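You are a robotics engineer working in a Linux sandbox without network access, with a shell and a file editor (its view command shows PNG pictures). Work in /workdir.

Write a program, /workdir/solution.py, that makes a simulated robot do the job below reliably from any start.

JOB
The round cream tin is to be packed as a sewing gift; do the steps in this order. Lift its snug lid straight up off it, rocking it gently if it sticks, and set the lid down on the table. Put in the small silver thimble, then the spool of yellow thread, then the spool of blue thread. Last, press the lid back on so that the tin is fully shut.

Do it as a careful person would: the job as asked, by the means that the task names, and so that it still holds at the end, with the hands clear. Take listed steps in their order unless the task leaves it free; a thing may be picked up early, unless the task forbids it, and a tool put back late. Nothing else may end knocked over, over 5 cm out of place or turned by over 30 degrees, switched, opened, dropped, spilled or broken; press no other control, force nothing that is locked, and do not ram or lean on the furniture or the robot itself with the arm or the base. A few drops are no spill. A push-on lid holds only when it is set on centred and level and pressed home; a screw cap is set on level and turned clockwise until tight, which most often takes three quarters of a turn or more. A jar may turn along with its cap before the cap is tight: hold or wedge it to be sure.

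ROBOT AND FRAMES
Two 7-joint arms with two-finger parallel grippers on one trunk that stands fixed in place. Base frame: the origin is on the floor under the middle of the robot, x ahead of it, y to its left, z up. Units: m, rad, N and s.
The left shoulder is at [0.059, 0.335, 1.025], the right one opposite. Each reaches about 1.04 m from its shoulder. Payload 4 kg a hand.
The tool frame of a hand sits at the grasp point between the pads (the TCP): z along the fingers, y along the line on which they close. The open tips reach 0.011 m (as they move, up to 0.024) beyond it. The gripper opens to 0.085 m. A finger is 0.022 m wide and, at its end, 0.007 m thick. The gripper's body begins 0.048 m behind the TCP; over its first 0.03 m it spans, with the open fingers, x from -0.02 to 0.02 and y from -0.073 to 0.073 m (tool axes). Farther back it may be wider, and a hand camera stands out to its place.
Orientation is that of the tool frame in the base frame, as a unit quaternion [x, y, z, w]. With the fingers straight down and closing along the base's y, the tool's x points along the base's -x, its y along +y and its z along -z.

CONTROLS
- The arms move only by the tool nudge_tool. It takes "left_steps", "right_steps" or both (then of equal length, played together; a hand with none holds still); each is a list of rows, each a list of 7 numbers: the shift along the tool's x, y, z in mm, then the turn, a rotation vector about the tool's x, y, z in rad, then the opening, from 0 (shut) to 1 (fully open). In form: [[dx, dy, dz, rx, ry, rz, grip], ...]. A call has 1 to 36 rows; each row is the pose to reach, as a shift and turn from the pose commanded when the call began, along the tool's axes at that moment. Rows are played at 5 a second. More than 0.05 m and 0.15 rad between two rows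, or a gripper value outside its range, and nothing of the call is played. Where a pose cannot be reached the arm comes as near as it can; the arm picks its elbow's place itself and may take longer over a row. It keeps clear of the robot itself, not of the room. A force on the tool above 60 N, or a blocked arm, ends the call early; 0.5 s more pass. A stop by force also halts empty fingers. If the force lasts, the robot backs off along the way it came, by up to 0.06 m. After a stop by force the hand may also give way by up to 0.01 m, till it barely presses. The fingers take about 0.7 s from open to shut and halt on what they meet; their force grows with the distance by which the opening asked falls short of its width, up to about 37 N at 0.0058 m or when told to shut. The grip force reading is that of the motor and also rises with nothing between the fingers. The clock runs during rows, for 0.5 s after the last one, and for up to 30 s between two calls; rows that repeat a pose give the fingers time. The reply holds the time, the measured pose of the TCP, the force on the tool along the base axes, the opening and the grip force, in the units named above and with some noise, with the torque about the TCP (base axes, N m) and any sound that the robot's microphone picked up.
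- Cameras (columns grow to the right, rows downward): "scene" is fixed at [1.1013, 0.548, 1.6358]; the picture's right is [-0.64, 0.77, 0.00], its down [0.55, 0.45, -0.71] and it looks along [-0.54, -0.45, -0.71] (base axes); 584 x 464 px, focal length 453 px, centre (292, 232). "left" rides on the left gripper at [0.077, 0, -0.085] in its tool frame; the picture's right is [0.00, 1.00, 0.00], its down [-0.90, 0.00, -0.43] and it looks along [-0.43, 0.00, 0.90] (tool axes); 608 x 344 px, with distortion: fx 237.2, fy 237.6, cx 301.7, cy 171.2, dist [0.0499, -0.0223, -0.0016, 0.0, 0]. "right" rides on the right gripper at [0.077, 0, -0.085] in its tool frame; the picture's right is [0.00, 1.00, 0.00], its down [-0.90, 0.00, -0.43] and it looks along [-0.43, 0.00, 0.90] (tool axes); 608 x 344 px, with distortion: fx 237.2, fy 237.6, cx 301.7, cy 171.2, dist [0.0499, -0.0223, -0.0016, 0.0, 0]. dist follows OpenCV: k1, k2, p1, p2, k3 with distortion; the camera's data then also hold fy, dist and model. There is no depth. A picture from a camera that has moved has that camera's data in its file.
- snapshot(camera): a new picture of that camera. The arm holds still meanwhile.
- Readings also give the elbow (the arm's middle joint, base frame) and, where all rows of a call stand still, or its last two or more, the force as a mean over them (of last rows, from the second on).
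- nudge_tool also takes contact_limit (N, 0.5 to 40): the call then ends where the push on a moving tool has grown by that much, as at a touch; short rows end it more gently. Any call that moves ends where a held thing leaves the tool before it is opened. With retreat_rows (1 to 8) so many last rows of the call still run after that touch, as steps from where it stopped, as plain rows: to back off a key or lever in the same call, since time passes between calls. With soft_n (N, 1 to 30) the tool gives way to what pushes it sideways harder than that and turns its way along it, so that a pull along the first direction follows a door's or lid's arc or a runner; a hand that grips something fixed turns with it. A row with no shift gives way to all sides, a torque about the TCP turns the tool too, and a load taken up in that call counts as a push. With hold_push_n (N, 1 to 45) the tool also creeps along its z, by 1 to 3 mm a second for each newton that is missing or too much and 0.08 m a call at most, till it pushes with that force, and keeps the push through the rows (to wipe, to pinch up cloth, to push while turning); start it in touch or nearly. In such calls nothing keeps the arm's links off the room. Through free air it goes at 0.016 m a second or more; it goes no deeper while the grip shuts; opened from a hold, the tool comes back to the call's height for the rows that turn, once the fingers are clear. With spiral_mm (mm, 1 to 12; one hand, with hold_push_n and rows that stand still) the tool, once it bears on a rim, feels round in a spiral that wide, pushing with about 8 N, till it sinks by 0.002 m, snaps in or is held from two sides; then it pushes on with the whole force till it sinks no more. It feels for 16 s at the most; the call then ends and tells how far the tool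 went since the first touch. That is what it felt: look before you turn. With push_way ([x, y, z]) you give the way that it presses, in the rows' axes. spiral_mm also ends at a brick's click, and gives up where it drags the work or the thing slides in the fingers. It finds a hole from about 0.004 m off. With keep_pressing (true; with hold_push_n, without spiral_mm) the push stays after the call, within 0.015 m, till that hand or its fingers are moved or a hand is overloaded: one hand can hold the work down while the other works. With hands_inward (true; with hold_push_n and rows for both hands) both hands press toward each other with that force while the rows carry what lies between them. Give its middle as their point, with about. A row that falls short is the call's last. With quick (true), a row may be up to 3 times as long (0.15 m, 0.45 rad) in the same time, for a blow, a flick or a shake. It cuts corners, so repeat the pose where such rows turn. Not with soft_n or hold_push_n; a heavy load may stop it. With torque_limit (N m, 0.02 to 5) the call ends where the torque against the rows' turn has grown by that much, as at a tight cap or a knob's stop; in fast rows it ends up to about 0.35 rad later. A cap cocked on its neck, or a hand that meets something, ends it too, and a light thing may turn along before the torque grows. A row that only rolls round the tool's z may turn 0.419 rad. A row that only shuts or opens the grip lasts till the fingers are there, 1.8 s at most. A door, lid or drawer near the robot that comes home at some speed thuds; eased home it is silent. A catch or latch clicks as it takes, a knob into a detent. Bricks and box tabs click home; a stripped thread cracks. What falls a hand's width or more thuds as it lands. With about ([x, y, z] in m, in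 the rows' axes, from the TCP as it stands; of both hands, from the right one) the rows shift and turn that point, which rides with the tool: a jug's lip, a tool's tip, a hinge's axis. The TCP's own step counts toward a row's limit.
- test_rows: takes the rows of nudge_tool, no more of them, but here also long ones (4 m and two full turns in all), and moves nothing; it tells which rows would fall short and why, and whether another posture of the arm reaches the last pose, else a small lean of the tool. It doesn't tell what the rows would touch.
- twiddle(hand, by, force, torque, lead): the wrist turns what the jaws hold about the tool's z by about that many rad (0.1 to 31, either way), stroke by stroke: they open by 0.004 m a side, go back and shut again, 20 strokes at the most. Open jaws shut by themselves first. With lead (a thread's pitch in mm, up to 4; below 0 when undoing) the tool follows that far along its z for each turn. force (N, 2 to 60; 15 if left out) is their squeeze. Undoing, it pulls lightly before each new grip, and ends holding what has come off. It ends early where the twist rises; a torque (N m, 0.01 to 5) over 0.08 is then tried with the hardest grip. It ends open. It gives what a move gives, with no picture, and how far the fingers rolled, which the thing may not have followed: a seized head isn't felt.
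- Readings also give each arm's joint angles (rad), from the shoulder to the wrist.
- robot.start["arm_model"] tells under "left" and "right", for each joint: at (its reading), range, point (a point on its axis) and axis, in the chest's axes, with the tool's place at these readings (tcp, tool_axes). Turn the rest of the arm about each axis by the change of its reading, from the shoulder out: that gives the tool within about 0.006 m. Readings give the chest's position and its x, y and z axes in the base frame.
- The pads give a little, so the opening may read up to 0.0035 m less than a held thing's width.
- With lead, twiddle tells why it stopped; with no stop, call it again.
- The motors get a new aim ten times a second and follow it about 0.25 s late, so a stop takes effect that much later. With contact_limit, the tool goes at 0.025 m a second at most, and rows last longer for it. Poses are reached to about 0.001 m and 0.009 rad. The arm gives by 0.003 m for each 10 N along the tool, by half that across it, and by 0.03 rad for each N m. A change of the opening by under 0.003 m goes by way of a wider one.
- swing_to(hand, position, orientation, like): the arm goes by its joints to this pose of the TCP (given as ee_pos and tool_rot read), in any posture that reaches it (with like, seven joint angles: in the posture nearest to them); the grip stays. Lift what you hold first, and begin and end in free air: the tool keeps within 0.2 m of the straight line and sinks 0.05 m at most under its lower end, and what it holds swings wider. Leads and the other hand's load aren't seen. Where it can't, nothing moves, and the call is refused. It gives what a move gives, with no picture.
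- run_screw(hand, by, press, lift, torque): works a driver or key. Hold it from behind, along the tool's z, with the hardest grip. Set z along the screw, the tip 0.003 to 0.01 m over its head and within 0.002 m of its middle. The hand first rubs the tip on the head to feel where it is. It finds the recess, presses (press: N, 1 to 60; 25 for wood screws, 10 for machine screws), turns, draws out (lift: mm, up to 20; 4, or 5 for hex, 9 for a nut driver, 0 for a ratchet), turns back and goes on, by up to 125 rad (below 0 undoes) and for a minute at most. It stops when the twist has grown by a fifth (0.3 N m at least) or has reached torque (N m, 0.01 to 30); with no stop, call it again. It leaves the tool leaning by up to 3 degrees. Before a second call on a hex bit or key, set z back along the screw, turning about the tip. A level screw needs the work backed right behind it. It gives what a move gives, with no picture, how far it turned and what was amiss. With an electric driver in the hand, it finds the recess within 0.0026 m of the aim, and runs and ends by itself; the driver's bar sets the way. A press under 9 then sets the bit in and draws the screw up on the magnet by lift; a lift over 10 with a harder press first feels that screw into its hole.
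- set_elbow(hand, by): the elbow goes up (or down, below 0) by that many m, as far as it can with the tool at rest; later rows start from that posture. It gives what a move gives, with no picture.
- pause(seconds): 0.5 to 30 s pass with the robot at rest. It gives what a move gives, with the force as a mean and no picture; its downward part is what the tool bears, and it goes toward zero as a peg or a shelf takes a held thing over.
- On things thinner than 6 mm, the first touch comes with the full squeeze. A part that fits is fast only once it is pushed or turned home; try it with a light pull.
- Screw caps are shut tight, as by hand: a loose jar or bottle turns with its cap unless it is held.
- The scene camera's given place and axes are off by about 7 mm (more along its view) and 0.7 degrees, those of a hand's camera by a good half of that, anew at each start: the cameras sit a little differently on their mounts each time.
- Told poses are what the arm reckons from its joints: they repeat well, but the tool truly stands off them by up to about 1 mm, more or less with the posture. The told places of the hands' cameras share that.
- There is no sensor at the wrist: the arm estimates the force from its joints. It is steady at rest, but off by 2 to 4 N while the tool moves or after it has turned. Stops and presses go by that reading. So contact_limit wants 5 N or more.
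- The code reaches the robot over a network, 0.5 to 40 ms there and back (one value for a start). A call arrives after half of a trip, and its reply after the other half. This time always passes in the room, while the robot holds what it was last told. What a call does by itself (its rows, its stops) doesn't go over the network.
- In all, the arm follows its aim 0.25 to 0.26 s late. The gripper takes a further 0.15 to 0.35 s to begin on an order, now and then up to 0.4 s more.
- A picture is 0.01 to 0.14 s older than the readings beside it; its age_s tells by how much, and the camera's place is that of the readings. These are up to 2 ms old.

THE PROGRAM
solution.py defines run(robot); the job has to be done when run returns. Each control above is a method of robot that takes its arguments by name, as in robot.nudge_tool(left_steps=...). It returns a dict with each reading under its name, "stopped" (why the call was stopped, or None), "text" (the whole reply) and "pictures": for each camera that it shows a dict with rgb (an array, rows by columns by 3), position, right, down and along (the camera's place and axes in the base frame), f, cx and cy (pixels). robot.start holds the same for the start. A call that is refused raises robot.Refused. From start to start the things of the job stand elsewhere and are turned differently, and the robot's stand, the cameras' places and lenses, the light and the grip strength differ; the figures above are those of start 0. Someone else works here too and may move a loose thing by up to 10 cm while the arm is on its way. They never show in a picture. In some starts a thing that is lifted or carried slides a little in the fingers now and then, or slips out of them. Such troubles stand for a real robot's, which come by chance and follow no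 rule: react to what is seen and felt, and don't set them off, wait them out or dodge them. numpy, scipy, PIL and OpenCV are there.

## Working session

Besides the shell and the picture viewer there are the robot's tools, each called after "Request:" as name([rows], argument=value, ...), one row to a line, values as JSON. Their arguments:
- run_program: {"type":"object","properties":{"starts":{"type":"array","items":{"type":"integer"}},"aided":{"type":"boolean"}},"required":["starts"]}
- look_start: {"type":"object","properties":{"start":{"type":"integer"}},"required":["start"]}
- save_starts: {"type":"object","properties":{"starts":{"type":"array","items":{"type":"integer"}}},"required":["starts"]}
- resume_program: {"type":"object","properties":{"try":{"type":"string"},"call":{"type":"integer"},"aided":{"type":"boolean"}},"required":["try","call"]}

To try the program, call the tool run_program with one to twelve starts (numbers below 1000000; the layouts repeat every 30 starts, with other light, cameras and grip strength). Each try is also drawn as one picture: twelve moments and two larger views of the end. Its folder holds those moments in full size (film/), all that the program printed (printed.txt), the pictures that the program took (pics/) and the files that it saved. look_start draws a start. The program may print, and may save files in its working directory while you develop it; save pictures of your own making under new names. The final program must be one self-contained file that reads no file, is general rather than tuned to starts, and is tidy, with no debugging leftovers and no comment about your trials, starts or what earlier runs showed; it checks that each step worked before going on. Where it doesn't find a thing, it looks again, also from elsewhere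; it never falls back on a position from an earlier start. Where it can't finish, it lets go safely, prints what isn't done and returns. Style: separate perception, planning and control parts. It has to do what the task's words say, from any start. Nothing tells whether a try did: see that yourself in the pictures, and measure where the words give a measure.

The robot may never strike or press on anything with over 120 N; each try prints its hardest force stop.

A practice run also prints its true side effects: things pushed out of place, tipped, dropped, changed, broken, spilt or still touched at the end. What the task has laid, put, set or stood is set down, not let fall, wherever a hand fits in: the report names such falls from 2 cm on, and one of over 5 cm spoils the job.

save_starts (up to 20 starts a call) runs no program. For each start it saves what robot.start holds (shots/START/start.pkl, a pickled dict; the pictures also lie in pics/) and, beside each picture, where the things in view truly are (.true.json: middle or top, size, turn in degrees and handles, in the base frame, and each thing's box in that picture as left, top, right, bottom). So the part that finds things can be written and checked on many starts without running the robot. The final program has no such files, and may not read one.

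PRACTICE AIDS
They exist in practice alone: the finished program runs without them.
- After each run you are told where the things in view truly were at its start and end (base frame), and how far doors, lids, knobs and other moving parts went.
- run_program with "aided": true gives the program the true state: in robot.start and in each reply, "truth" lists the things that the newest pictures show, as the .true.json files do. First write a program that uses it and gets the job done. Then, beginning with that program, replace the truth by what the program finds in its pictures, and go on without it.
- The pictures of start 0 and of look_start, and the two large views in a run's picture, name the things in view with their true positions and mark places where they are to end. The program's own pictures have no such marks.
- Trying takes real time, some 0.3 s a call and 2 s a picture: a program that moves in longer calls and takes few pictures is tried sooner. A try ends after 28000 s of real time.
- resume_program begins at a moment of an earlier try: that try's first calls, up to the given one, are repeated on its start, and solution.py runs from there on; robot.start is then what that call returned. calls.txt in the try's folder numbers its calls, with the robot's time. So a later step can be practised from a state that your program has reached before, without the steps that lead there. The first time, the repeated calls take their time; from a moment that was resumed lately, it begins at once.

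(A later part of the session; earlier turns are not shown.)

```bash
cd /workdir && sed -n 621,1180p solution.py
```

```text
        halo = drafts.halo()
        ground, seen = sample(self.tones, halo) * [1, 1, 0.2], sample(self.view.clear, halo) + 0.05
        usual = (ground * seen[..., None]).sum(axis=1, keepdims=True) / seen.sum(axis=1)[:, None, None]
        unrest = np.sqrt(np.average(np.square(ground - usual).sum(axis=2), 1, seen))
        cold = np.average(ramp(ground[..., 0], -0.05, 0.1), 1, seen)
        return [(-0.43, ramp(unrest, 0.0, 0.25)), (-0.4, cold), (-0.33, sample(self.grey, halo).mean(axis=1))]

    def cues(self, drafts):
        face = sample(self.evidence, drafts.near_face()).mean(axis=1)
        return [(0.27, self.on_body(drafts)), (0.15, face), *self.shine_cues(drafts), *self.ground_cues(drafts)]


class NewcomerFinder(Finder):
    """A thing that has come into the tin shows by what has changed there."""

    def __init__(self, view, kind, change):
        super().__init__(view, kind, change)
        self.edges *= cv2.dilate(cv2.blur(change, (5, 5)), np.ones((9, 9), np.uint8))[..., None]

    def cues(self, drafts):
        face, around = (sample(self.evidence, pixels).mean(axis=1) for pixels in (drafts.near_face(), drafts.halo()))
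        return [(0.25, self.on_body(drafts)), (0.25, face), (-0.5, around)]


def finder_for(view, kind):
    return ThimbleFinder(view) if kind == THIMBLE else SpoolFinder(view, kind)


def sight_items(view, kind, area, tin, lid):
    """Sightings of an item outside the tin, on the table or on the lid."""
    view.blank(drum(tin, LID_RADIUS, (TABLE_Z, TIN_RIM_Z + 0.002)))
    view.blank(drum(lid, KNOB_RADIUS + 0.004, (lid[2] + LID_EDGE, lid[2] + KNOB_TOP)))
    finder = finder_for(view, kind)
    near = flat_distance(area, view.position) < 1.3 * (view.position[2] - TABLE_Z)
    on_lid = (flat_distance(area, lid) < LID_RADIUS) & (lid[2] == TABLE_Z)
    sightings = finder.search(area, near & on_lid, TABLE_Z + LID_HEIGHT)
    sightings += [sighting for sighting in finder.search(area, near & ~on_lid, TABLE_Z)
                  if flat_distance(sighting.item.foot, lid) > LID_RADIUS + 0.003]
    return sightings


def likeliest(sightings, least):
    return max(sightings + [Sighting(None, least)], key=lambda sighting: sighting.score).item


# =============================================================================
# Perception: free room on the table and in the tin
# =============================================================================

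def not_plain_wood(image, seen):
    """The cells of a top view that have another hue than wood, or lie on an outline stronger than its grain."""
    tone = tones(cv2.medianBlur(image.astype(np.uint8), 9).astype(np.float32), 1.0) * [1, 1, 0.4]
    rough = np.sqrt(np.square(np.gradient(tone, axis=(0, 1))).sum(axis=(0, 3))) * seen
    outlines, _ = ndimage.label(rough > 0.025)
    strong = np.isin(outlines, outlines[rough > 0.06])
    return seen & (strong | (tone[..., 0] > -0.04) | (tone[..., 0] + tone[..., 1] > 0.2))


def bare_table(views, tin):
    """Spots of plain wood, joined to where the tin stands, and how much room the lid would have there."""
    known = np.zeros(WORK_AREA.shape[:2], bool)
    taken = np.zeros_like(known)
    for view in views:
        image, seen = from_above(view, view.rgb, WORK_AREA, TABLE_Z)
        seen = ndimage.binary_erosion(seen, iterations=2)
        known |= seen
        taken |= not_plain_wood(image, seen)
    width = ndimage.distance_transform_edt(known & ~taken) * CELL
    patches, _ = ndimage.label(width > 0.015)
    joined = np.isin(patches, patches[(patches > 0) & (flat_distance(WORK_AREA, tin) < 2 * TIN_RADIUS)])
    fits = joined & (width > LID_RADIUS)
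    return at_height(WORK_AREA[fits], TABLE_Z), width[fits] - LID_RADIUS


def clutter_around(view, item, items):
    """Places near an item where something unknown lies on the table."""
    for other in items:
        reach, top = (0.004 + other.kind.radius, other.kind.length) if other.heading is None else (
            0.7 * other.kind.length, 2 * other.kind.radius)
        view.blank(drum(other.foot, reach, (other.foot[2], other.foot[2] + top)))
    area = area_around(item.foot, 0.07)
    image, seen = from_above(view, view.rgb, area, TABLE_Z + 0.005)
    foreign = not_plain_wood(image, ndimage.binary_erosion(seen, iterations=2))
    return area[::3, ::3][foreign[::3, ::3]]


def find_buttons(view, tin):
    """The places of the loose buttons on the tin's floor."""
    area = area_around(tin, 0.11, 0.001)
    votes = circle_votes(view, area, BUTTON_RADIUS - 0.0005, TIN_FLOOR_Z + BUTTON_HEIGHT - 0.001)
    return peaks(votes * (flat_distance(area, tin) < 0.08), area, 0.4, 0.016, 8)


class TinLook(NamedTuple):
    """A look down into the open tin, and where the hand stood for it."""
    side: str
    view: View
    rim: Circle
    standpoint: np.ndarray


def sight_newcomer(kind, before, after):
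    """Sightings of an item that has come into the tin between two looks by the same hand."""
    floor, shift = drum(after.rim.centre, 0.06, [TIN_FLOOR_Z]), at_height(after.rim.centre - before.rim.centre, 0)
    old_floor = floor - shift if np.linalg.norm(shift) > 0.003 else floor
    warp, _ = cv2.findHomography(before.view.project(old_floor), after.view.project(floor))
    old = cv2.warpPerspective(before.view.rgb, warp, after.view.clear.shape[::-1])
    old, new = (cv2.GaussianBlur(np.log(image + 20), (0, 0), 1.0) for image in (old, after.view.rgb))
    old += cv2.GaussianBlur(new - old, (0, 0), 20.0)
    leeway = np.ones((3, 3), np.uint8)
    difference = new - np.clip(new, cv2.erode(old, leeway), cv2.dilate(old, leeway))
    solid = cv2.morphologyEx(cv2.medianBlur(np.linalg.norm(difference, axis=2), 5), cv2.MORPH_OPEN, np.ones((7, 7)))
    finder = NewcomerFinder(after.view, kind, ramp(solid, 0.04, 0.2))
    area = area_around(after.rim.centre, 0.14)
    sightings = finder.search(area, flat_distance(area, after.rim.centre) < 0.09, TIN_FLOOR_Z)
    return sightings

# =============================================================================
# Planning
# =============================================================================

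FINGERS_DOWN = Rotation.from_quat([0.0, 1.0, 0.0, 0.0])
LEAST_TWIST, MOST_TWIST = np.radians([12, 320])
TWISTS = np.radians(np.arange(15, 271, 15))
PITCHES = np.radians([0, 7, -7, 14, -14, 21, -21, -28, -35])
APPROACH_PLAY, RELEASE_PLAY = 0.020, 0.009
AMPLE_ROOM = 0.014
CARRY_Z = TIN_RIM_Z + 0.052
LID_CARRY_Z = TIN_RIM_Z + 0.075     # clears the rim even with the lid tipped in the fingers
LOOKOUT_Z = TABLE_Z + 0.27
HAND_GAP = 0.31


class Pose(NamedTuple):
    """A hand's pinch point, its turn about the vertical, its lean about the closing line, and a tilt of it all."""
    point: np.ndarray
    yaw: float
    pitch: float = 0.0
    tilt: np.ndarray = LEVEL

    def at(self, point):
        return self._replace(point=np.asarray(point, float))

    def at_z(self, z):
        return self.at(at_height(self.point, z))

    def raised(self, by):
        return self.at(self.point + tipping(self.tilt).apply(by * UP))


class Grasp(NamedTuple):
    """How a hand takes an item, and how wide that is between the fingers."""
    side: str
    item: Item
    pose: Pose
    width: float


class Obstacle(NamedTuple):
    """An upright cylinder, solid or only its wall."""
    centre: np.ndarray
    radius: float
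    top: float
    hollow: bool = False

    def distance(self, points):
        across = flat_distance(points, self.centre) - self.radius
        if self.hollow:
            across = np.abs(across) - 0.002
        above = points[..., 2] - self.top
        outside = np.hypot(np.maximum(across, 0), np.maximum(above, 0))
        return outside + np.minimum(np.maximum(across, above), 0)


def tin_obstacles(tin):
    return [Obstacle(tin, TIN_RADIUS - 0.002, TIN_RIM_Z, hollow=True)]


def lid_obstacles(lid):
    return [Obstacle(lid, LID_RADIUS, lid[2] + LID_HEIGHT), Obstacle(lid, KNOB_RADIUS, lid[2] + KNOB_TOP)]


def item_obstacles(item):
    kind = item.kind
    if item.heading is None:
        return [Obstacle(item.foot, kind.radius, item.foot[2] + kind.length)]
    along = kind.length / 4 * np.array([np.cos(item.heading), np.sin(item.heading), 0.0])
    return [Obstacle(item.foot + end * along, 1.2 * kind.radius, item.foot[2] + 2 * kind.radius)
            for end in (-1, 1)]


def button_obstacles(buttons):
    return [Obstacle(button, BUTTON_RADIUS, TIN_FLOOR_Z + BUTTON_HEIGHT) for button in buttons]


def clutter_obstacles(cells):
    return [Obstacle(cell, 0.004, TABLE_Z + 0.022) for cell in cells]


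def hand_rotation(yaw, pitch):
    yaw, pitch = np.broadcast_arrays(yaw, pitch)
    return Rotation.from_euler("ZY", np.stack([yaw, -pitch], axis=-1)) * FINGERS_DOWN


def bearing(side, point):
    way = np.asarray(point)[..., :2] - SHOULDER[side][:2]
    return np.arctan2(way[..., 1], way[..., 0])


def yaw_for(side, point, twist):
    """The wrist's range lies to one side of the arm's own bearing; twist counts into it."""
    return bearing(side, point) + OUTWARD[side] * twist


def twist_of(side, point, yaw):
    return (OUTWARD[side] * (yaw - bearing(side, point))) % (2 * np.pi)


def within_reach(side, point, rotation):
    wrist = point - rotation.apply(HAND_LENGTH * UP)
    return np.linalg.norm(wrist - SHOULDER[side], axis=-1) <= ARM_LENGTH


def tool_frame(side, pose):
    """TCP and rotation for a pose; beyond the arm's reach the hand leans out as little as will do."""
    way = bearing(side, pose.point)
    leans = np.radians(np.arange(0, 50, 0.25))[:, None] * [np.sin(way), -np.cos(way), 0.0]
    rotations = Rotation.from_rotvec(leans) * tipping(pose.tilt) * hand_rotation(pose.yaw, pose.pitch)
    reaches = within_reach(side, pose.point, rotations)
    rotation = rotations[int(np.argmax(reaches)) if reaches.any() else -1]
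    return pose.point - rotation.apply(PINCH_DEPTH * UP), rotation


def hand_spheres(opening):
    """Spheres (x, y, z, radius) that wrap the hand, in tool axes from the pinch point."""
    gap, tip = opening / 2, tip_reach(opening) - PINCH_DEPTH
    quarter = [(0.007, gap + 0.004, tip - 0.004, 0.0045), (0.003, gap + 0.007, tip - 0.015, 0.009),
               (0.003, gap + 0.007, tip - 0.027, 0.009), (0.003, gap + 0.007, tip - 0.039, 0.009),
               (0.006, gap + 0.010, tip - 0.053, 0.014), (0.003, gap + 0.028, tip - 0.057, 0.012),
               (0.003, 0.75 * gap + 0.036, tip - 0.070, 0.012), (0.003, 0.5 * gap + 0.045, tip - 0.084, 0.012),
               (0.003, 0.064, -0.100, 0.012), (0.000, 0.020, -0.082, 0.021)]
    fingers = [(sx * x, sy * y, z, r) for x, y, z, r in quarter for sx in (-1, 1) for sy in (-1, 1)]
    body, plug, camera = (0, 0, -0.135, 0.047), (-0.045, 0, -0.135, 0.022), (0.083, 0, -0.112, 0.024)
    return np.array(fingers + [body, plug, camera])


def placed_spheres(points, rotations, opening):
    spheres = hand_spheres(opening)
    centres = np.einsum("nij,sj->nsi", rotations.as_matrix(), spheres[:, :3])
    return centres + np.reshape(points, (-1, 1, 3)), spheres[:, 3]


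def hand_room(points, rotations, opening, obstacles):
    """The least gap between the hand and the obstacles at each pose, capped at what is ample."""
    centres, radii = placed_spheres(points, rotations, opening)
    room = np.full(len(centres), AMPLE_ROOM)
    for obstacle in obstacles:
        room = np.minimum(room, (obstacle.distance(centres) - radii).min(axis=1))
    return room


def lowest_pinch(pitch):
    """The pinch point's height over a surface when the finger tips just touch it."""
    return TIP_DEPTH * np.cos(pitch) + FINGER_HALF_WIDTH * abs(np.sin(pitch))


def grip_height(item, pitch):
    wanted = item.kind.grip_height if item.heading is None else item.kind.radius
    return max(wanted, lowest_pinch(pitch) + 0.003)


def hidden_by_tin(item, tin, points, rotations):
    """Whether the tin's wall stands between an item and the camera of a hand at these poses."""
    rays = points + rotations.apply(CAMERA_PLACE) - item.foot
    at_rim = item.foot + rays * (TIN_RIM_Z - item.foot[2]) / rays[..., 2:]
    return flat_distance(at_rim, tin) < min(TIN_RADIUS + 0.02, flat_distance(item.foot, tin))


def last_look_z(item):
    return item.foot[2] + item.kind.length + 0.02


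def ways_to_grip(side, item):
    """(width, twists, tolls): a standing item is gripped from any side, a lying one across or else by its ends."""
    if item.heading is None:
        yield 2 * item.kind.radius, TWISTS, 0.0005 * TWISTS
        return
    skews = np.tile([0.0, -0.17, 0.17], 2)
    for width, turn, toll in ((2 * item.kind.radius, 0.0, 0.0), (item.kind.length + 0.001, np.pi / 2, 0.007)):
        twists = twist_of(side, item.foot, item.heading + turn + np.repeat([0, np.pi], 3) + skews)
        usable = (twists > LEAST_TWIST) & (twists < MOST_TWIST)
        yield width, twists[usable], (toll + 0.0005 * twists + 0.012 * np.abs(skews))[usable]


def best_grasp(side, item, pitch, tin, obstacles, clutter):
    """The roomiest grasp at one pitch, as (merit, grasp); clutter may be flat, so it only sways the choice."""
    point, options = item.foot + grip_height(item, pitch) * UP, []
    for width, twists, tolls in ways_to_grip(side, item):
        yaws = yaw_for(side, point, twists)
        rotations = hand_rotation(yaws, pitch)
        merit = hand_room(point, rotations, width + APPROACH_PLAY, obstacles)
        merit[(merit < -0.003) | ~within_reach(side, point + 0.05 * UP, rotations)] = -np.inf
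        merit -= tolls + 0.005 * hidden_by_tin(item, tin, at_height(point, last_look_z(item)), rotations)
        best = np.argmax(merit + 0.4 * hand_room(point, rotations, width + APPROACH_PLAY, clutter))
        options.append((merit[best], Grasp(side, item, Pose(point, yaws[best], pitch), width)))
    return max(options, key=lambda option: option[0])


def hover_pose(grasp, tin):
    """A pose high over an item, turned as nearly like its grasp as lets the camera see it."""
    pose = grasp.pose._replace(pitch=0.0).at_z(CARRY_Z)
    yaws = np.r_[pose.yaw, yaw_for(grasp.side, pose.point, TWISTS)]
    hidden = hidden_by_tin(grasp.item, tin, pose.point, hand_rotation(yaws, 0.0))
    return pose._replace(yaw=yaws[np.argmin(np.abs(yaws - pose.yaw) + 10 * hidden)])


class SlotTable:
    """For spots on the tin's floor and turns of the hand: the room there is to set one item down."""

    def __init__(self, grasp, spots, obstacles):
        side, item, pitch = grasp.side, grasp.item, grasp.pose.pitch
        self.item, self.pitch, self.spots, self.opening = item, pitch, spots, grasp.width + RELEASE_PLAY
        self.points = np.repeat(spots, len(TWISTS), axis=0) + grip_height(item, pitch) * UP
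        twists = np.tile(TWISTS, len(spots))
        self.yaws = yaw_for(side, self.points, twists)
        self.rotations = hand_rotation(self.yaws, pitch)
        room = hand_room(self.points, self.rotations, self.opening, obstacles)
        over_rim = self.points * [1, 1, 0] + TIN_RIM_Z * UP
        room[~within_reach(side, over_rim, self.rotations)] = -np.inf
        self.room = (room - 0.0003 * twists).reshape(len(spots), -1)
        for obstacle in obstacles:
            gap = obstacle.distance(spots) - item.spread
            self.room = np.minimum(self.room, gap[:, None])

    def room_beside(self, earlier):
        """Room by [the earlier item's spot, this one's spot, twist]."""
        centres, radii = placed_spheres(self.points, self.rotations, self.opening)
        top = TIN_FLOOR_Z + earlier.item.kind.length
        low = (centres[..., 2] - radii).min(axis=0) < top + AMPLE_ROOM
        rooms = []
        for spot in self.spots:
            neighbour = Obstacle(spot, earlier.item.spread, top)
            fingers = (neighbour.distance(centres[:, low]) - radii[low]).min(axis=1).reshape(self.room.shape)
            rooms.append(np.minimum(fingers, (neighbour.distance(self.spots) - self.item.spread)[:, None]))
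        return np.array(rooms, np.float32)

    def pose(self, spot):
        index = spot * len(TWISTS) + int(np.argmax(self.room[spot]))
        return Pose(self.points[index], self.yaws[index], self.pitch)


def floor_spots(tin):
    steps = np.arange(-0.054, 0.055, 0.009)
    return np.array([(tin[0] + x, tin[1] + y, TIN_FLOOR_Z) for x in steps for y in steps if np.hypot(x, y) < 0.055])


def plan_grasp(item, tin, obstacles, sides, clutter=()):
    """The grasp with which an item can best be taken and also be set down in the tin, or None."""
    best_merit, best = -np.inf, None
    for side in sides:
        for pitch in PITCHES:
            toll = 0.01 * abs(pitch) + 0.1 * max(OUTWARD[side] * (tin[1] - item.foot[1]), 0)
            merit, grasp = best_grasp(side, item, pitch, tin, obstacles, clutter)
            if merit - toll > best_merit:
                slots = SlotTable(grasp, floor_spots(tin), tin_obstacles(tin))
                room = np.sort(slots.room.max(axis=1))[-len(slots.spots) // 4]
                merit += min(room - 0.008, 0) - toll
                if merit > best_merit and room > -0.008:
                    best_merit, best = merit, grasp
    return best


def plan_lift(grasp, tin, obstacles):
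    """The pose to lift a gripped item to: on a slant, in from the table's near edge, as far as there is room."""
    side, item, start = grasp.side, grasp.item, grasp.pose
    for inward in np.arange(tin[0] - start.point[0], 0.02, -0.02):
        for aside in (0.0, 0.04, -0.04, 0.08, -0.08):
            top = at_height(start.point + [inward, aside, 0.0], CARRY_Z)
            yaw = start.yaw + bearing(side, top) - bearing(side, start.point)
            ways = np.linspace(0, top - start.point)
            rotations = hand_rotation(np.linspace(start.yaw, yaw), start.pitch)
            rooms = [hand_room(start.point + ways, rotations, grasp.width, obstacles)]
            rooms += [obstacle.distance(item.foot + ways) - item.spread for obstacle in obstacles]
            if within_reach(side, top, rotations[-1]) and all(room.min() >= min(room[0], 0.012) for room in rooms):
                return start._replace(point=top, yaw=yaw)
    return start.at_z(CARRY_Z)


def plan_slot(grasps, tin, obstacles):
    """The pose in which to set down the first of the grasped items so that the others fit in after it."""
    spots = floor_spots(tin)
    gaps = np.min([obstacle.distance(spots) for obstacle in obstacles], axis=0)
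    spots = spots[np.argsort(-gaps)[:60]]
    tables = [SlotTable(grasp, spots, obstacles) for grasp in grasps]

    def along(values, *axes):
        return np.expand_dims(values, [axis for axis in range(len(tables)) if axis not in axes])

    merit = 0.0
    for turn, table in enumerate(tables):
        room = along(table.room.astype(np.float32), turn)
        for before in range(turn):
            room = np.minimum(room, along(table.room_beside(tables[before]), before, turn))
        merit = merit - np.exp(-np.maximum(room.max(axis=-1), -0.02 if turn else -0.1) / 0.003)
    return tables[0].pose(np.unravel_index(np.argmax(merit), merit.shape)[0])


def knob_grasp(side, lid, pitch, tilt=LEVEL):
    height = max(KNOB_WAIST, LID_HEIGHT + lowest_pinch(pitch) + 0.0015)
    return Pose(lid, yaw_for(side, lid, TWISTS[0]), pitch, tilt).raised(height)


def knob_pitch(side, places):
    """The least pitch with which this arm can carry the lid level over all these places."""
    for pitch in np.radians(np.arange(0, 31, 3)):
        grasps = [knob_grasp(side, place, pitch).at_z(LID_CARRY_Z + 0.005) for place in places]
        if all(within_reach(side, grasp.point, hand_rotation(grasp.yaw, pitch)) for grasp in grasps):
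            break
    return pitch


def nearest_side(*places):
    return min(SIDES, key=lambda side: flat_distance(np.array(places), SHOULDER[side]).max())


def plan_parking(spots, margins, tin, lid, items):
    """The spot of bare table for the lid, well clear of the tin and the items, or None."""
    room = np.minimum(margins, flat_distance(spots, tin) - LID_RADIUS - TIN_RADIUS - 0.015)
    # The table's near edge can be faint against the floor, so the lid stays about as far in as the tin.
    room = np.minimum(room, spots[:, 0] - tin[0] + 0.055)
    for item in items:
        room = np.minimum(room, flat_distance(spots, item.foot) - LID_RADIUS - 0.035)
    stretch = np.min([np.maximum(flat_distance(spots, SHOULDER[side]), flat_distance(lid, SHOULDER[side]))
                      for side in SIDES], axis=0)
    merit = np.minimum(room, 0.03) - 0.02 * flat_distance(spots, tin) - 0.2 * np.maximum(stretch - 0.66, 0)
    usable = (room > 0) & (stretch < 0.8)
    return spots[usable][np.argmax(merit[usable])] if usable.any() else None


def peering_pose(side, place, pitch=0.0):
    return knob_grasp(side, place, pitch).at_z(max(place[2], TIN_RIM_Z) + 0.075)


def lookout_pose(side, tin, ahead=-0.12, aside=HAND_GAP):
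    """A pose high beside the tin from which the hand's camera overlooks the table; the plain one is out of the way."""
    point = at_height(tin[:2] + [ahead, OUTWARD[side] * aside], LOOKOUT_Z)
    return Pose(point, OUTWARD[side] * max(OUTWARD[side] * yaw_for(side, point, LEAST_TWIST), 0.0), 0.2)


def further_lookouts(tin):
    return [(side, lookout_pose(side, tin, ahead, aside))
            for ahead, aside in ((-0.1, 0.16), (0.02, 0.36), (-0.18, -0.03), (-0.1, 0.56)) for side in SIDES]


def reachable(place):
    return place[0] > 0.25 and flat_distance(place, SHOULDER[nearest_side(place)]) < 0.85


# =============================================================================
# Control: one hand
# =============================================================================

ROW_TIME = 0.2
MAX_ROWS = 36
FAST, STEADY, SLOW, PROBE, CREEP = 0.22, 0.15, 0.06, 0.025, 0.015
TURN_SPEED = 0.65
TOUCH_FORCE = 6.0
PLAIN_POSTURE = [-0.3, 0.5, -0.4, 1.6, 0.2, 1.1, 2.5]


class Rig:
    """The robot, its latest readings, and what the lid's sounds have told."""

    def __init__(self, robot):
        self.robot = robot
        self.reading = robot.start
        self.lid_fast = True

    def call(self, control, **arguments):
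        try:
            return getattr(self.robot, control)(**arguments)
        except self.robot.Refused as refusal:
            raise Setback(f"{control} was refused: {refusal}") from refusal

    def act(self, control, **arguments):
        """Run a control that moves or waits; gives why it ended early, or None."""
        self.reading = self.call(control, **arguments)
        heard = " ".join(line for line in self.reading["text"].splitlines() if line.startswith("heard"))
        if "pop" in heard or "snap" in heard:
            self.lid_fast = heard.rfind("snap") > heard.rfind("pop")
        return self.reading["stopped"] or ("a pose is out of reach" if "out of reach" in self.reading["text"] else None)

    def picture(self, camera):
        if self.reading is self.robot.start:
            return self.reading["pictures"][camera]
        return self.call("snapshot", camera=camera)["pictures"][camera]


class Hand:
    """Moves one hand through poses. Rows count from the commanded pose, so that is tracked here."""

    def __init__(self, rig, side):
        self.rig, self.side = rig, side
        self.aim = (self.tcp, self.rotation)
        self.grip = min(self.opening / FULL_OPENING, 1.0)
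        facing = self.rotation.apply([-1.0, 0.0, 0.0])
        twist = twist_of(side, self.point, np.arctan2(facing[1], facing[0]))
        self.pose = Pose(self.point, yaw_for(side, self.point, (twist + 1.0) % (2 * np.pi) - 1.0))
        self.taken_at = None
        self.mount = (0.0, np.zeros(4))

    def read(self, name):
        return self.rig.reading[f"{self.side}_{name}"]

    @property
    def tcp(self):
        return np.array(self.read("ee_pos"))

    @property
    def rotation(self):
        return Rotation.from_quat(self.read("tool_rot"))

    @property
    def point(self):
        return self.tcp + self.rotation.apply(PINCH_DEPTH * UP)

    @property
    def opening(self):
        return self.read("opening")

    @property
    def holding(self):
        return self.grip == 0 and self.opening > 0.006

    def view(self):
        picture, tool = self.rig.picture(self.side), Tool(self.tcp, self.rotation, self.opening)
        if self.mount[0] < 2.0 and self.opening > 0.05:
            self.mount = max(self.mount, find_mount_error(picture, tool), key=lambda mount: mount[0])
        return hand_view(picture, tool, self.mount[1])

    def nudge(self, rows, **options):
        return self.rig.act("nudge_tool", **{f"{self.side}_steps": rows}, **options)

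    def path_to(self, goal, speed, eased):
        start = self.pose
        swing = abs(goal.yaw - start.yaw) + abs(goal.pitch - start.pitch) + np.linalg.norm(goal.tilt - start.tilt)
        duration = max(np.linalg.norm(goal.point - start.point) / speed, swing / TURN_SPEED)
        fewest = int(duration / ROW_TIME) + 1 + 2 * eased
        for count in range(fewest, fewest + 60):
            rows = np.arange(count)
            pace = np.minimum(np.minimum(rows + 0.7, count - rows - 0.3), 2.4) if eased else np.ones(count)
            shares = np.cumsum(pace) / pace.sum()
            path = [Pose(*(a + share * (b - a) for a, b in zip(start, goal))) for share in shares]
            frames = [self.aim] + [tool_frame(self.side, pose) for pose in path]
            if all(np.linalg.norm(b[0] - a[0]) < 0.048 and (a[1].inv() * b[1]).magnitude() < 0.145
                   for a, b in zip(frames, frames[1:])):
                break
        return path + [goal] * eased

    def play(self, path, **options):
```

```bash
cd /workdir && sed -n 1181,1704p solution.py
```

```text
        """Go through poses; gives why the hand stopped on the way, or None."""
        for first in range(0, len(path), MAX_ROWS):
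            poses = path[first:first + MAX_ROWS]
            frames = [tool_frame(self.side, pose) for pose in poses]
            origin, back = self.aim[0], self.aim[1].inv()
            rows = [np.r_[1000 * back.apply(tcp - origin), (back * rotation).as_rotvec(), self.grip].tolist()
                    for tcp, rotation in frames]
            stop = self.nudge(rows, **options)
            if stop:
                if "contact_limit" not in options:
                    self.rig.act("pause", seconds=0.7)      # stopped at speed, the hand overshoots before it settles
                misses = [np.linalg.norm(tcp - self.tcp) + 0.1 * (rotation.inv() * self.rotation).magnitude()
                          for tcp, rotation in frames]
                turning = (back * frames[-1][1]).magnitude() > 0.01 or (back * self.rotation).magnitude() > 0.03
                self.aim = (self.tcp, self.rotation if turning else frames[-1][1])
                self.pose = poses[np.argmin(misses)].at(self.point)
                return stop
            self.aim, self.pose = frames[-1], poses[-1]
        return None

    def check(self, stop):
        if self.taken_at is not None and not self.holding:
            self.taken_at = None
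            raise Setback("it slipped from the fingers")
        if stop:
            raise Setback(stop)

    def move(self, goal, speed=FAST, opening=None):
        if opening is not None:
            self.grip = opening / FULL_OPENING
        stop = self.play(self.path_to(goal, speed, eased=True))
        if stop and "left the tool" in stop and self.taken_at is None:
            # Open fingers have merely come off what they pressed on.
            stop = self.play(self.path_to(goal, speed, eased=True))
        self.check(stop)

    def feel(self, goal, speed=CREEP, force=TOUCH_FORCE):
        """Creep toward a pose; True if the hand met something before it got there."""
        stop = self.play(self.path_to(goal, speed, eased=False), contact_limit=force)
        touched = stop is not None and "force" in stop
        self.check(None if touched else stop)
        return touched

    def set_fingers(self, opening):
        self.grip, self.taken_at = opening / FULL_OPENING, None
        self.nudge([[0.0] * 6 + [self.grip]])

    def pick(self, grasp, narrowest, widest):
        """Come down on a thing and grip it; True if the fingers then hold something of its width."""
        if self.feel(grasp, PROBE) and self.point[2] > grasp.point[2] + 0.004:
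            return False
        opening = self.opening
        self.set_fingers(0.0)
        if not narrowest < self.opening < widest + 0.0015:
            self.set_fingers(opening)
            return False
        self.taken_at = grasp
        return True

    def lower(self, pose, beyond=0.012):
        """Lower what is held to a pose, or beyond it, until it bears on something."""
        near = pose.at_z(min(pose.point[2] + 0.015, self.pose.point[2]))
        if not (self.feel(near, PROBE, 2 * TOUCH_FORCE) or self.feel(pose.raised(-beyond))):
            raise Setback("nothing bears it where it was to be set down")

    def put_down(self, pose, opening):
        self.lower(pose)
        if self.point[2] > pose.point[2] + 0.03:
            raise Setback("something is in the way where it was to be set down")
        self.set_fingers(opening)

    def rise(self, speed=SLOW, z=CARRY_Z):
        if self.pose.point[2] < z - 0.001:
            self.move(self.pose.at_z(z), speed)

    def rock(self):
        """Tip what is held a little to all four sides."""
        tips = [(0, 1), (0, -1), (0, 0), (1, 0), (-1, 0), (0, 0)]
        rows = [[0.0, 0.0, 0.0, 0.035 * x, 0.05 * y, 0.0, self.grip] for x, y in tips for _ in range(2)]
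        self.check(self.nudge(rows))

    def back_off(self):
        """Put back whatever is still held, and rise clear."""
        if self.taken_at is not None:
            self.rise(z=LID_CARRY_Z)
            self.move(self.taken_at.at_z(LID_CARRY_Z), STEADY)
            self.lower(self.taken_at, beyond=self.taken_at.point[2] - TABLE_Z)
            self.set_fingers(self.opening + 0.014)
        self.rise()

    def untangle(self):
        """If the shoulder or the wrist is turned over, near a joint's end, swing into the plain posture."""
        joints = self.read("joint angles")
        if min(joints[5], joints[6]) < 0 or max(abs(joints[0]), abs(joints[2])) > 1.8:
            tcp, rotation = tool_frame(self.side, self.pose)
            self.rig.act("swing_to", hand=self.side, position=tcp.tolist(),
                         orientation=rotation.as_quat().tolist(), like=PLAIN_POSTURE)
            self.aim = (self.tcp, self.rotation)


# =============================================================================
# Control: the job
# =============================================================================

TRIES = 7
PRESS_FORCES = (22.0, 35.0)


class Job:
    """What is known of the things, and the steps. Each step looks afresh, so it can be tried again after a setback."""

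    def __init__(self, robot):
        self.rig = Rig(robot)
        self.hands = {side: Hand(self.rig, side) for side in SIDES}
        self.tin = at_height(WORK_AREA.mean(axis=(0, 1)), TABLE_Z)
        self.lid = None
        self.lid_tilt = LEVEL
        self.bare_spots = None
        self.loose = {}
        self.carried_to = {}        # where the hand was when it last held each item
        self.vain_places = []
        self.missed = set()         # what a search of the whole table has not shown
        self.packed = {}            # with places counted from the tin's middle
        self.tin_look = None
        self.look_before = None     # the tin as it was before the latest item came near it

    # ---- Looking -------------------------------------------------------------

    def stand_by(self, side, aside=HAND_GAP):
        hand, pose = self.hands[side], lookout_pose(side, self.tin, aside=aside)
        if np.linalg.norm(hand.pose.point - pose.point) > 0.03 or hand.pose.pitch != pose.pitch:
            try:
                hand.move(pose, opening=FULL_OPENING)
            finally:
                hand.untangle()
        return hand

    def use(self, side, *places):
        """One hand, after the other has made way for it at the tin and at these places."""
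        other = OTHER_SIDE[side]
        self.stand_by(other, HAND_GAP + max(OUTWARD[other] * (place[1] - self.tin[1]) for place in (self.tin, *places)))
        return self.hands[side]

    def withdraw(self):
        """Both hands stand by, the one nearer to the tin first."""
        for side in sorted(SIDES, key=lambda side: OUTWARD[side] * (self.hands[side].point[1] - self.tin[1])):
            self.stand_by(side)

    def overviews(self):
        """Views of the table: first from where the hands stand by, then from one other place after another."""
        self.withdraw()
        yield [hand.view() for hand in self.hands.values()]
        for side, pose in further_lookouts(self.tin):
            hand = self.use(side, pose.point)
            hand.move(pose, opening=FULL_OPENING)
            yield [hand.view()]

    def ring_guesses(self, ring, overviews):
        for views in overviews:
            yield from filter(reachable, spot_rings(views + [View(self.rig.picture("scene"))], ring))

    def look_down_on(self, ring, expected, side=None, pitch=0.0):
        """View a ring from right above: where it was last, else wherever one shows."""
        tried = []
        for guess in chain([expected], map(Circle, self.ring_guesses(ring, self.overviews()))):
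            while len(tried) < 8 and all(flat_distance(guess.centre, other) > 0.005 for other in tried):
                tried.append(guess.centre)
                hand = self.use(side or nearest_side(guess.centre, self.tin), guess.centre)
                hand.move(peering_pose(hand.side, guess.centre, pitch), opening=FULL_OPENING)
                view = hand.view()
                circle = sight_ring(view, ring, guess)
                if circle and flat_distance(circle.centre, guess.centre) < 0.012:
                    return view, circle
                guess = circle or guess
        raise Setback(f"the {ring.name} is not in sight")

    def lid_outline(self):
        return Circle(self.lid + tipping(self.lid_tilt).apply(LID_EDGE * UP), self.lid_tilt)

    def look_at_lid(self, side=None):
        _, circle = self.look_down_on(LID_RING, self.lid_outline(), side)
        self.lid, self.lid_tilt = lid_place(circle)
        if self.lid[2] == LID_HOME_Z:
            self.tin = at_height(self.lid, TABLE_Z)

    def look_into_tin(self, side, over, pitch=0.0):
        view, rim = self.look_down_on(TIN_RING, Circle(at_height(over, TIN_RIM_Z)), side, pitch)
        self.tin, self.tin_look = at_height(rim.centre, TABLE_Z), TinLook(side, view, rim, self.hands[side].pose.point)

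    def least_score(self, kind, in_tin=False):
        """What a sighting needs to count. A spool shows better on the table than among the tin's shifting shadows."""
        if kind != THIMBLE and not in_tin:
            return CLEAR
        if kind in self.missed:
            return FAINT
        return LIKELY if kind == THIMBLE else SURE

    def note_items(self, views, area, wanted):
        """Update where the unpacked items are; gives the kinds that were seen."""
        seen = set()
        for kind in PACKING_ORDER[len(self.packed):]:
            sightings = [self.weighed(sighting) for view in views
                         for sighting in sight_items(view, kind, area, self.tin, self.lid)
                         if reachable(sighting.item.foot)]
            item = likeliest(sightings, self.least_score(kind) if kind in wanted else SURE)
            if item:
                self.loose[kind] = item
                seen.add(kind)
        return seen

    def weighed(self, sighting):
        """An item is likelier where it was seen last or near where it fell, less so where it was sought in vain."""
        item = sighting.item

        def count(others):
            return sum(other.kind == item.kind and flat_distance(other.foot, item.foot) < 0.012 for other in others)

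        fallen = item.kind in self.carried_to and ramp(flat_distance(item.foot, self.carried_to[item.kind]), 0.4, 0.15)
        return Sighting(item, sighting.score + 0.1 * (count(self.loose.values()) - count(self.vain_places) + fallen))

    def scan_table(self, wanted):
        """Look over the table until all wanted items have been seen."""
        missing = set(wanted)
        for views in self.overviews():
            missing -= self.note_items(views, WORK_AREA, missing)
            self.bare_spots = self.bare_spots or bare_table(views, self.tin)
            if not missing:
                return
        self.missed |= missing
        raise Setback("not in sight: " + ", ".join(kind.name for kind in missing))

    def survey(self):
        first_views = [hand.view() for hand in self.hands.values()]
        shut_lid = LID_RING._replace(heights=LID_RING.heights[:1])
        centre = next(self.ring_guesses(shut_lid, chain([first_views], self.overviews())), None)
        if centre is None:
            raise Setback("the tin is not in sight")
        self.tin, self.lid = at_height(centre, TABLE_Z), at_height(centre, LID_HOME_Z)
        self.scan_table(PACKING_ORDER)

    # ---- The lid -------------------------------------------------------------

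    def lid_crowds(self, item):
        return item.foot[2] == TABLE_Z and flat_distance(self.lid, item.foot) < LID_RADIUS + 0.025

    def lid_is_aside(self):
        return (self.lid[2] == TABLE_Z and flat_distance(self.lid, self.tin) > 2 * LID_RADIUS
                and not any(map(self.lid_crowds, self.loose.values())))

    def lid_is_seated(self):
        return (abs(self.lid[2] - LID_HOME_Z) < 0.007 and np.linalg.norm(self.lid_tilt) < 0.04
                and flat_distance(self.lid, self.tin) < 0.01)

    def lid_wrist(self):
        """About where the wrist is when a hand grips the knob."""
        return self.lid + tipping(self.lid_tilt).apply(HAND_LENGTH * UP)

    def parking_spot(self):
        spot = plan_parking(*self.bare_spots, self.tin, self.lid_wrist(), self.loose.values())
        if spot is None:
            self.bare_spots = None
            self.scan_table(())
            raise Setback("there is no free spot for the lid")
        return spot

    def take_lid(self, hand, pitch):
        """Grip the knob, after a last look from just above it."""
        hand.move(knob_grasp(hand.side, self.lid, pitch, self.lid_tilt).raised(0.02), STEADY, opening=0.04)
        circle = fit_ring(hand.view(), LID_RING, self.lid_outline())
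        if circle is None or flat_distance(circle.centre, self.lid_outline().centre) > 0.006:
            raise Setback("the lid is no longer where it was seen")
        self.lid, self.lid_tilt = lid_place(circle)
        if not hand.pick(knob_grasp(hand.side, self.lid, pitch, self.lid_tilt), 1.4 * KNOB_RADIUS, 2 * KNOB_RADIUS):
            raise Setback("the fingers did not close on the knob")

    def work_lid_loose(self, hand, watcher, before):
        """Draw the lid straight up; if the tin comes along, set it back and rock the lid."""
        for _ in range(4):
            hand.move(hand.taken_at.raised(0.008), CREEP)
            if tin_stayed(before, watcher.view(), self.tin) and not self.rig.lid_fast:
                break
            hand.move(hand.taken_at.raised(0.002), CREEP)
            hand.rock()
        hand.move(hand.taken_at.raised(0.02), CREEP)
        if self.rig.lid_fast and not tin_stayed(before, watcher.view(), self.tin):
            raise Setback("the lid sticks")

    def carry_lid(self, hand, place):
        """Carry the gripped lid level to above a place; gives the pose in which it rests there."""
        rest = knob_grasp(hand.side, place, hand.pose.pitch)
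        try:
            hand.rise(z=LID_CARRY_Z)
            if hand.pose.tilt.any():
                hand.move(hand.pose._replace(tilt=LEVEL))
            hand.move(rest.at_z(LID_CARRY_Z), STEADY)
        finally:
            self.lid, self.lid_tilt = hand.point - KNOB_WAIST * UP, LEVEL
        return rest

    @staticmethod
    def level_lid(hand, level=LEVEL):
        """Tip the hand until the lid that it holds lies level; gives the lid's outline, or None if that fails."""
        for _ in range(4):
            lid = sight_held_lid(hand.view(), hand.point)
            if lid is None or np.linalg.norm(lid.tilt - hand.pose.tilt) > 0.38:
                break
            if np.linalg.norm(lid.tilt - level) < 0.04:
                return lid
            hand.move(hand.pose._replace(tilt=hand.pose.tilt + level - lid.tilt), SLOW)
        return None

    def set_lid_aside(self):
        side = None
        for _ in range(2):
            if side != nearest_side(self.lid_wrist(), self.parking_spot()):
                side = nearest_side(self.lid_wrist(), self.parking_spot())
                self.look_at_lid(side)
        spot, seated = self.parking_spot(), self.lid_is_seated()
        hand, watcher = self.use(side, self.lid_wrist(), spot), self.hands[OTHER_SIDE[side]]
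        before = watcher.view()
        self.take_lid(hand, knob_pitch(side, [self.lid, self.lid_wrist(), spot]))
        if seated:
            self.work_lid_loose(hand, watcher, before)
        rest = self.carry_lid(hand, spot)
        if self.level_lid(hand):
            rest = rest._replace(tilt=hand.pose.tilt)
        hand.put_down(rest, 0.045)
        self.lid = spot
        hand.rise(STEADY)
        self.look_at_lid(side)
        if not self.lid_is_aside():
            raise Setback("the lid does not lie free on the table")

    def centre_lid(self, hand, rim):
        """Bring the held lid to just above the rim, level and centred; gives the pose in which it would be home."""
        home = rim.centre + (LID_HOME_Z + LID_EDGE - TIN_RIM_Z) * UP
        for _ in range(5):
            lid = self.level_lid(hand, rim.tilt)
            if lid is None:
                raise Setback("the lid hangs askew")
            seat = hand.pose.at(hand.pose.point + home - lid.centre)
            if flat_distance(home, lid.centre) < 0.0008 and lid.centre[2] < home[2] + 0.025:
                return seat
            hand.move(seat.at(seat.point + 0.022 * UP), SLOW)
        raise Setback("the lid does not settle over the tin")

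    def seat_lid(self, side):
        pitch = knob_pitch(side, [self.lid, self.tin])
        self.look_into_tin(side, self.tin, pitch)
        hand, watcher = self.use(side, self.lid), self.hands[OTHER_SIDE[side]]
        before = watcher.view()
        self.look_at_lid(side)
        self.take_lid(hand, pitch)
        self.carry_lid(hand, self.tin)
        if not tin_stayed(before, watcher.view(), self.tin):
            raise Setback("the tin is no longer where it was seen")
        seat = self.centre_lid(hand, self.tin_look.rim)
        if hand.feel(seat.at(seat.point + 0.004 * UP)) and hand.point[2] > seat.point[2] + 0.007:
            raise Setback("the lid caught on the rim")
        hand.set_fingers(0.036)
        self.lid = at_height(self.tin, LID_HOME_Z)

    def press_lid(self, side):
        """Press with the finger tips on both sides of the knob."""
        hand = self.use(side)
        home = knob_grasp(side, at_height(self.lid, LID_HOME_Z), hand.pose.pitch)
        if hand.point[2] > home.point[2] + 0.012 or hand.pose.tilt.any():
            hand.move(home.raised(0.012), SLOW, opening=0.036)
        for force in PRESS_FORCES:
            hand.feel(home.raised(-0.025), force=force)
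            hand.move(home.raised(0.008), SLOW)
            if self.rig.lid_fast:
                break
        hand.rise(STEADY)

    def close_tin(self):
        if not self.lid_is_aside():
            self.look_at_lid()
        if not self.lid_is_aside() and not self.lid_is_seated():
            self.set_lid_aside()
        side = nearest_side(self.lid, self.tin)
        if self.lid_is_aside():
            self.seat_lid(side)
        self.press_lid(side)
        self.look_at_lid(side)
        if not (self.lid_is_seated() and self.lid[2] == LID_HOME_Z and self.rig.lid_fast):
            raise Setback("the lid has not snapped home")

    # ---- Thimble and spools --------------------------------------------------

    def obstacles_for(self, item):
        obstacles = tin_obstacles(self.tin) + lid_obstacles(self.lid)
        for other in self.loose.values():
            if other.kind != item.kind:
                obstacles += item_obstacles(other)
        return obstacles

    def grasp_for(self, item, sides=SIDES, clutter=()):
        return plan_grasp(item, self.tin, self.obstacles_for(item), sides, clutter_obstacles(clutter))

    def slot_for(self, grasp):
        obstacles = tin_obstacles(self.tin) + button_obstacles(find_buttons(self.tin_look.view, self.tin))
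        for packed in self.packed.values():
            obstacles += item_obstacles(packed._replace(foot=packed.foot + self.tin))
        later = [self.loose[kind] for kind in PACKING_ORDER[len(self.packed) + 1:] if kind in self.loose]
        return plan_slot([grasp, *filter(None, map(self.grasp_for, later))], self.tin, obstacles)

    def lose_sight_of(self, kind, why):
        self.vain_places.append(self.loose.pop(kind))
        return Setback(why)

    def home_in(self, grasp):
        """Follow an item with the hand's camera until the fingers stand right over it; gives the final grasp."""
        hand, kind = self.hands[grasp.side], grasp.item.kind
        for _ in range(4):
            expected = self.loose[kind]
            self.use(hand.side, expected.foot).rise(STEADY)
            hand.move(hover_pose(grasp, self.tin), opening=FULL_OPENING)
            view = hand.view()
            if kind not in self.note_items([view], area_around(expected.foot, 0.16), [kind]):
                break
            item = self.loose[kind]
            grasp = self.grasp_for(item, [hand.side], clutter_around(view, item, self.loose.values()))
            if grasp is None:
                raise Setback(f"the {hand.side} hand has no room to take it")
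            if flat_distance(item.foot, expected.foot) > 0.02:
                continue
            hand.move(grasp.pose.at_z(CARRY_Z), opening=grasp.width + APPROACH_PLAY)
            if hand.feel(grasp.pose.at_z(last_look_z(item)), PROBE, 2 * TOUCH_FORCE):
                raise Setback("the hand met something on its way down")
            if hidden_by_tin(item, self.tin, hand.point, hand.rotation):
                return grasp
            close = finder_for(hand.view(), kind).recheck(item)
            if close.score > (TRACE if kind == THIMBLE else FAINT):
                return grasp._replace(pose=grasp.pose.at(grasp.pose.point + close.item.foot - item.foot))
            self.vain_places.append(item)
        raise self.lose_sight_of(kind, "it is not where it was seen")

    def carry_item(self, kind, hand, *poses):
        """Carry the gripped item toward the tin; only once it has come near may it be in there."""
        try:
            for pose in poses:
                hand.move(pose, STEADY)
        finally:
            self.carried_to[kind] = hand.point
            if flat_distance(hand.point, self.tin) < TIN_RADIUS + 0.03:
                self.look_before = self.look_before or self.tin_look

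    def is_plainly_outside(self, kind):
        return kind in self.note_items(next(self.overviews()), WORK_AREA, ())

    def has_arrived(self, kind, least_score):
        """Look into the tin for the item that has left the hand, from the same spot as before."""
        self.look_into_tin(self.look_before.side, self.look_before.standpoint)
        item = likeliest(sight_newcomer(kind, self.look_before, self.tin_look), least_score)
        if item:
            self.packed[kind], self.look_before = item._replace(foot=item.foot - self.tin), None
            self.loose.pop(kind, None)
        return item is not None

    def pack(self, kind):
        if self.look_before and not self.is_plainly_outside(kind):
            if self.has_arrived(kind, self.least_score(kind, in_tin=True)):
                return
        if kind not in self.loose:
            self.scan_table([kind])
        grasp = self.grasp_for(self.loose[kind])
        if grasp is None and self.lid_crowds(self.loose[kind]):
            self.set_lid_aside()
            grasp = self.grasp_for(self.loose[kind])
        if grasp is None:
            raise self.lose_sight_of(kind, "neither hand has room to take it")
        hand = self.hands[grasp.side]
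        if self.tin_look is None or self.tin_look.side != hand.side:
            self.look_into_tin(hand.side, self.tin)
        grasp = self.home_in(grasp)
        lift, slot = plan_lift(grasp, self.tin, self.obstacles_for(grasp.item)), self.slot_for(grasp)
        if not hand.pick(grasp.pose, 0.45 * grasp.width, grasp.width):
            raise self.lose_sight_of(kind, "the fingers did not close on it")
        del self.loose[kind]
        self.missed.discard(kind)
        self.carry_item(kind, hand, lift, slot.at_z(CARRY_Z))
        rim = fit_ring(hand.view(), TIN_RING, self.tin_look.rim, level=True, least_support=0.5)
        if rim is None or flat_distance(rim.centre, self.tin) > 0.006:
            raise Setback("the tin is no longer where it was seen")
        hand.put_down(slot, grasp.width + RELEASE_PLAY)
        hand.rise()
        if not self.has_arrived(kind, FAINT):
            raise Setback("it does not show in the tin")

    # ---- Running the steps ---------------------------------------------------

    def recover(self):
        """After a setback: both hands empty and clear of the things, as far as that can be done."""
        self.tin_look = None
        for hand in self.hands.values():
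            for _ in range(3):
                try:
                    hand.back_off()
                    break
                except Setback as setback:
                    print(f"Backing off: {setback}.")

    def persist(self, task, step):
        for _ in range(TRIES):
            try:
                step()
                return True
            except Setback as setback:
                print(f"Setback in '{task}': {setback}.")
                self.recover()
        return False


def run(robot):
    job = Job(robot)
    steps = {"find the things": job.survey, "set the lid aside": job.set_lid_aside}
    steps.update({f"put in the {kind.name}": partial(job.pack, kind) for kind in PACKING_ORDER})
    steps["press the lid on"] = job.close_tin
    undone = list(steps)
    while undone and job.persist(undone[0], steps[undone[0]]):
        undone.pop(0)
    job.persist("take the hands away", job.withdraw)
    print("Not done: " + ", ".join(undone) + "." if undone else "The tin is packed and shut.")
```

View /workdir/v/m.png

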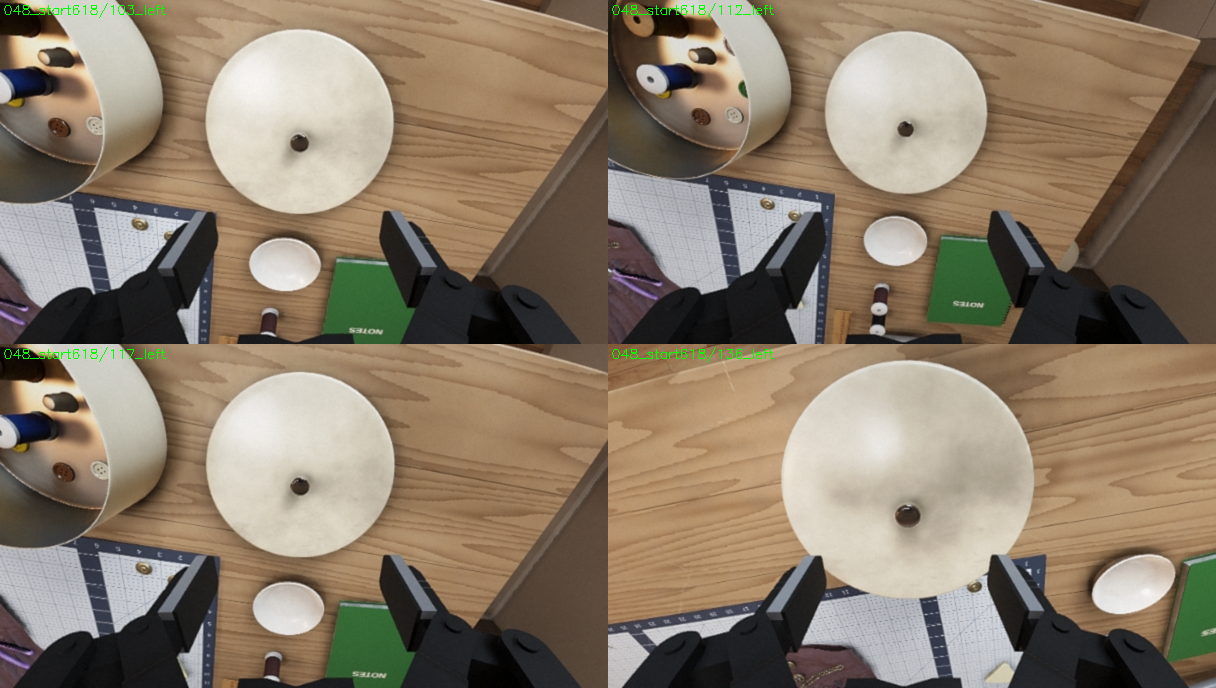

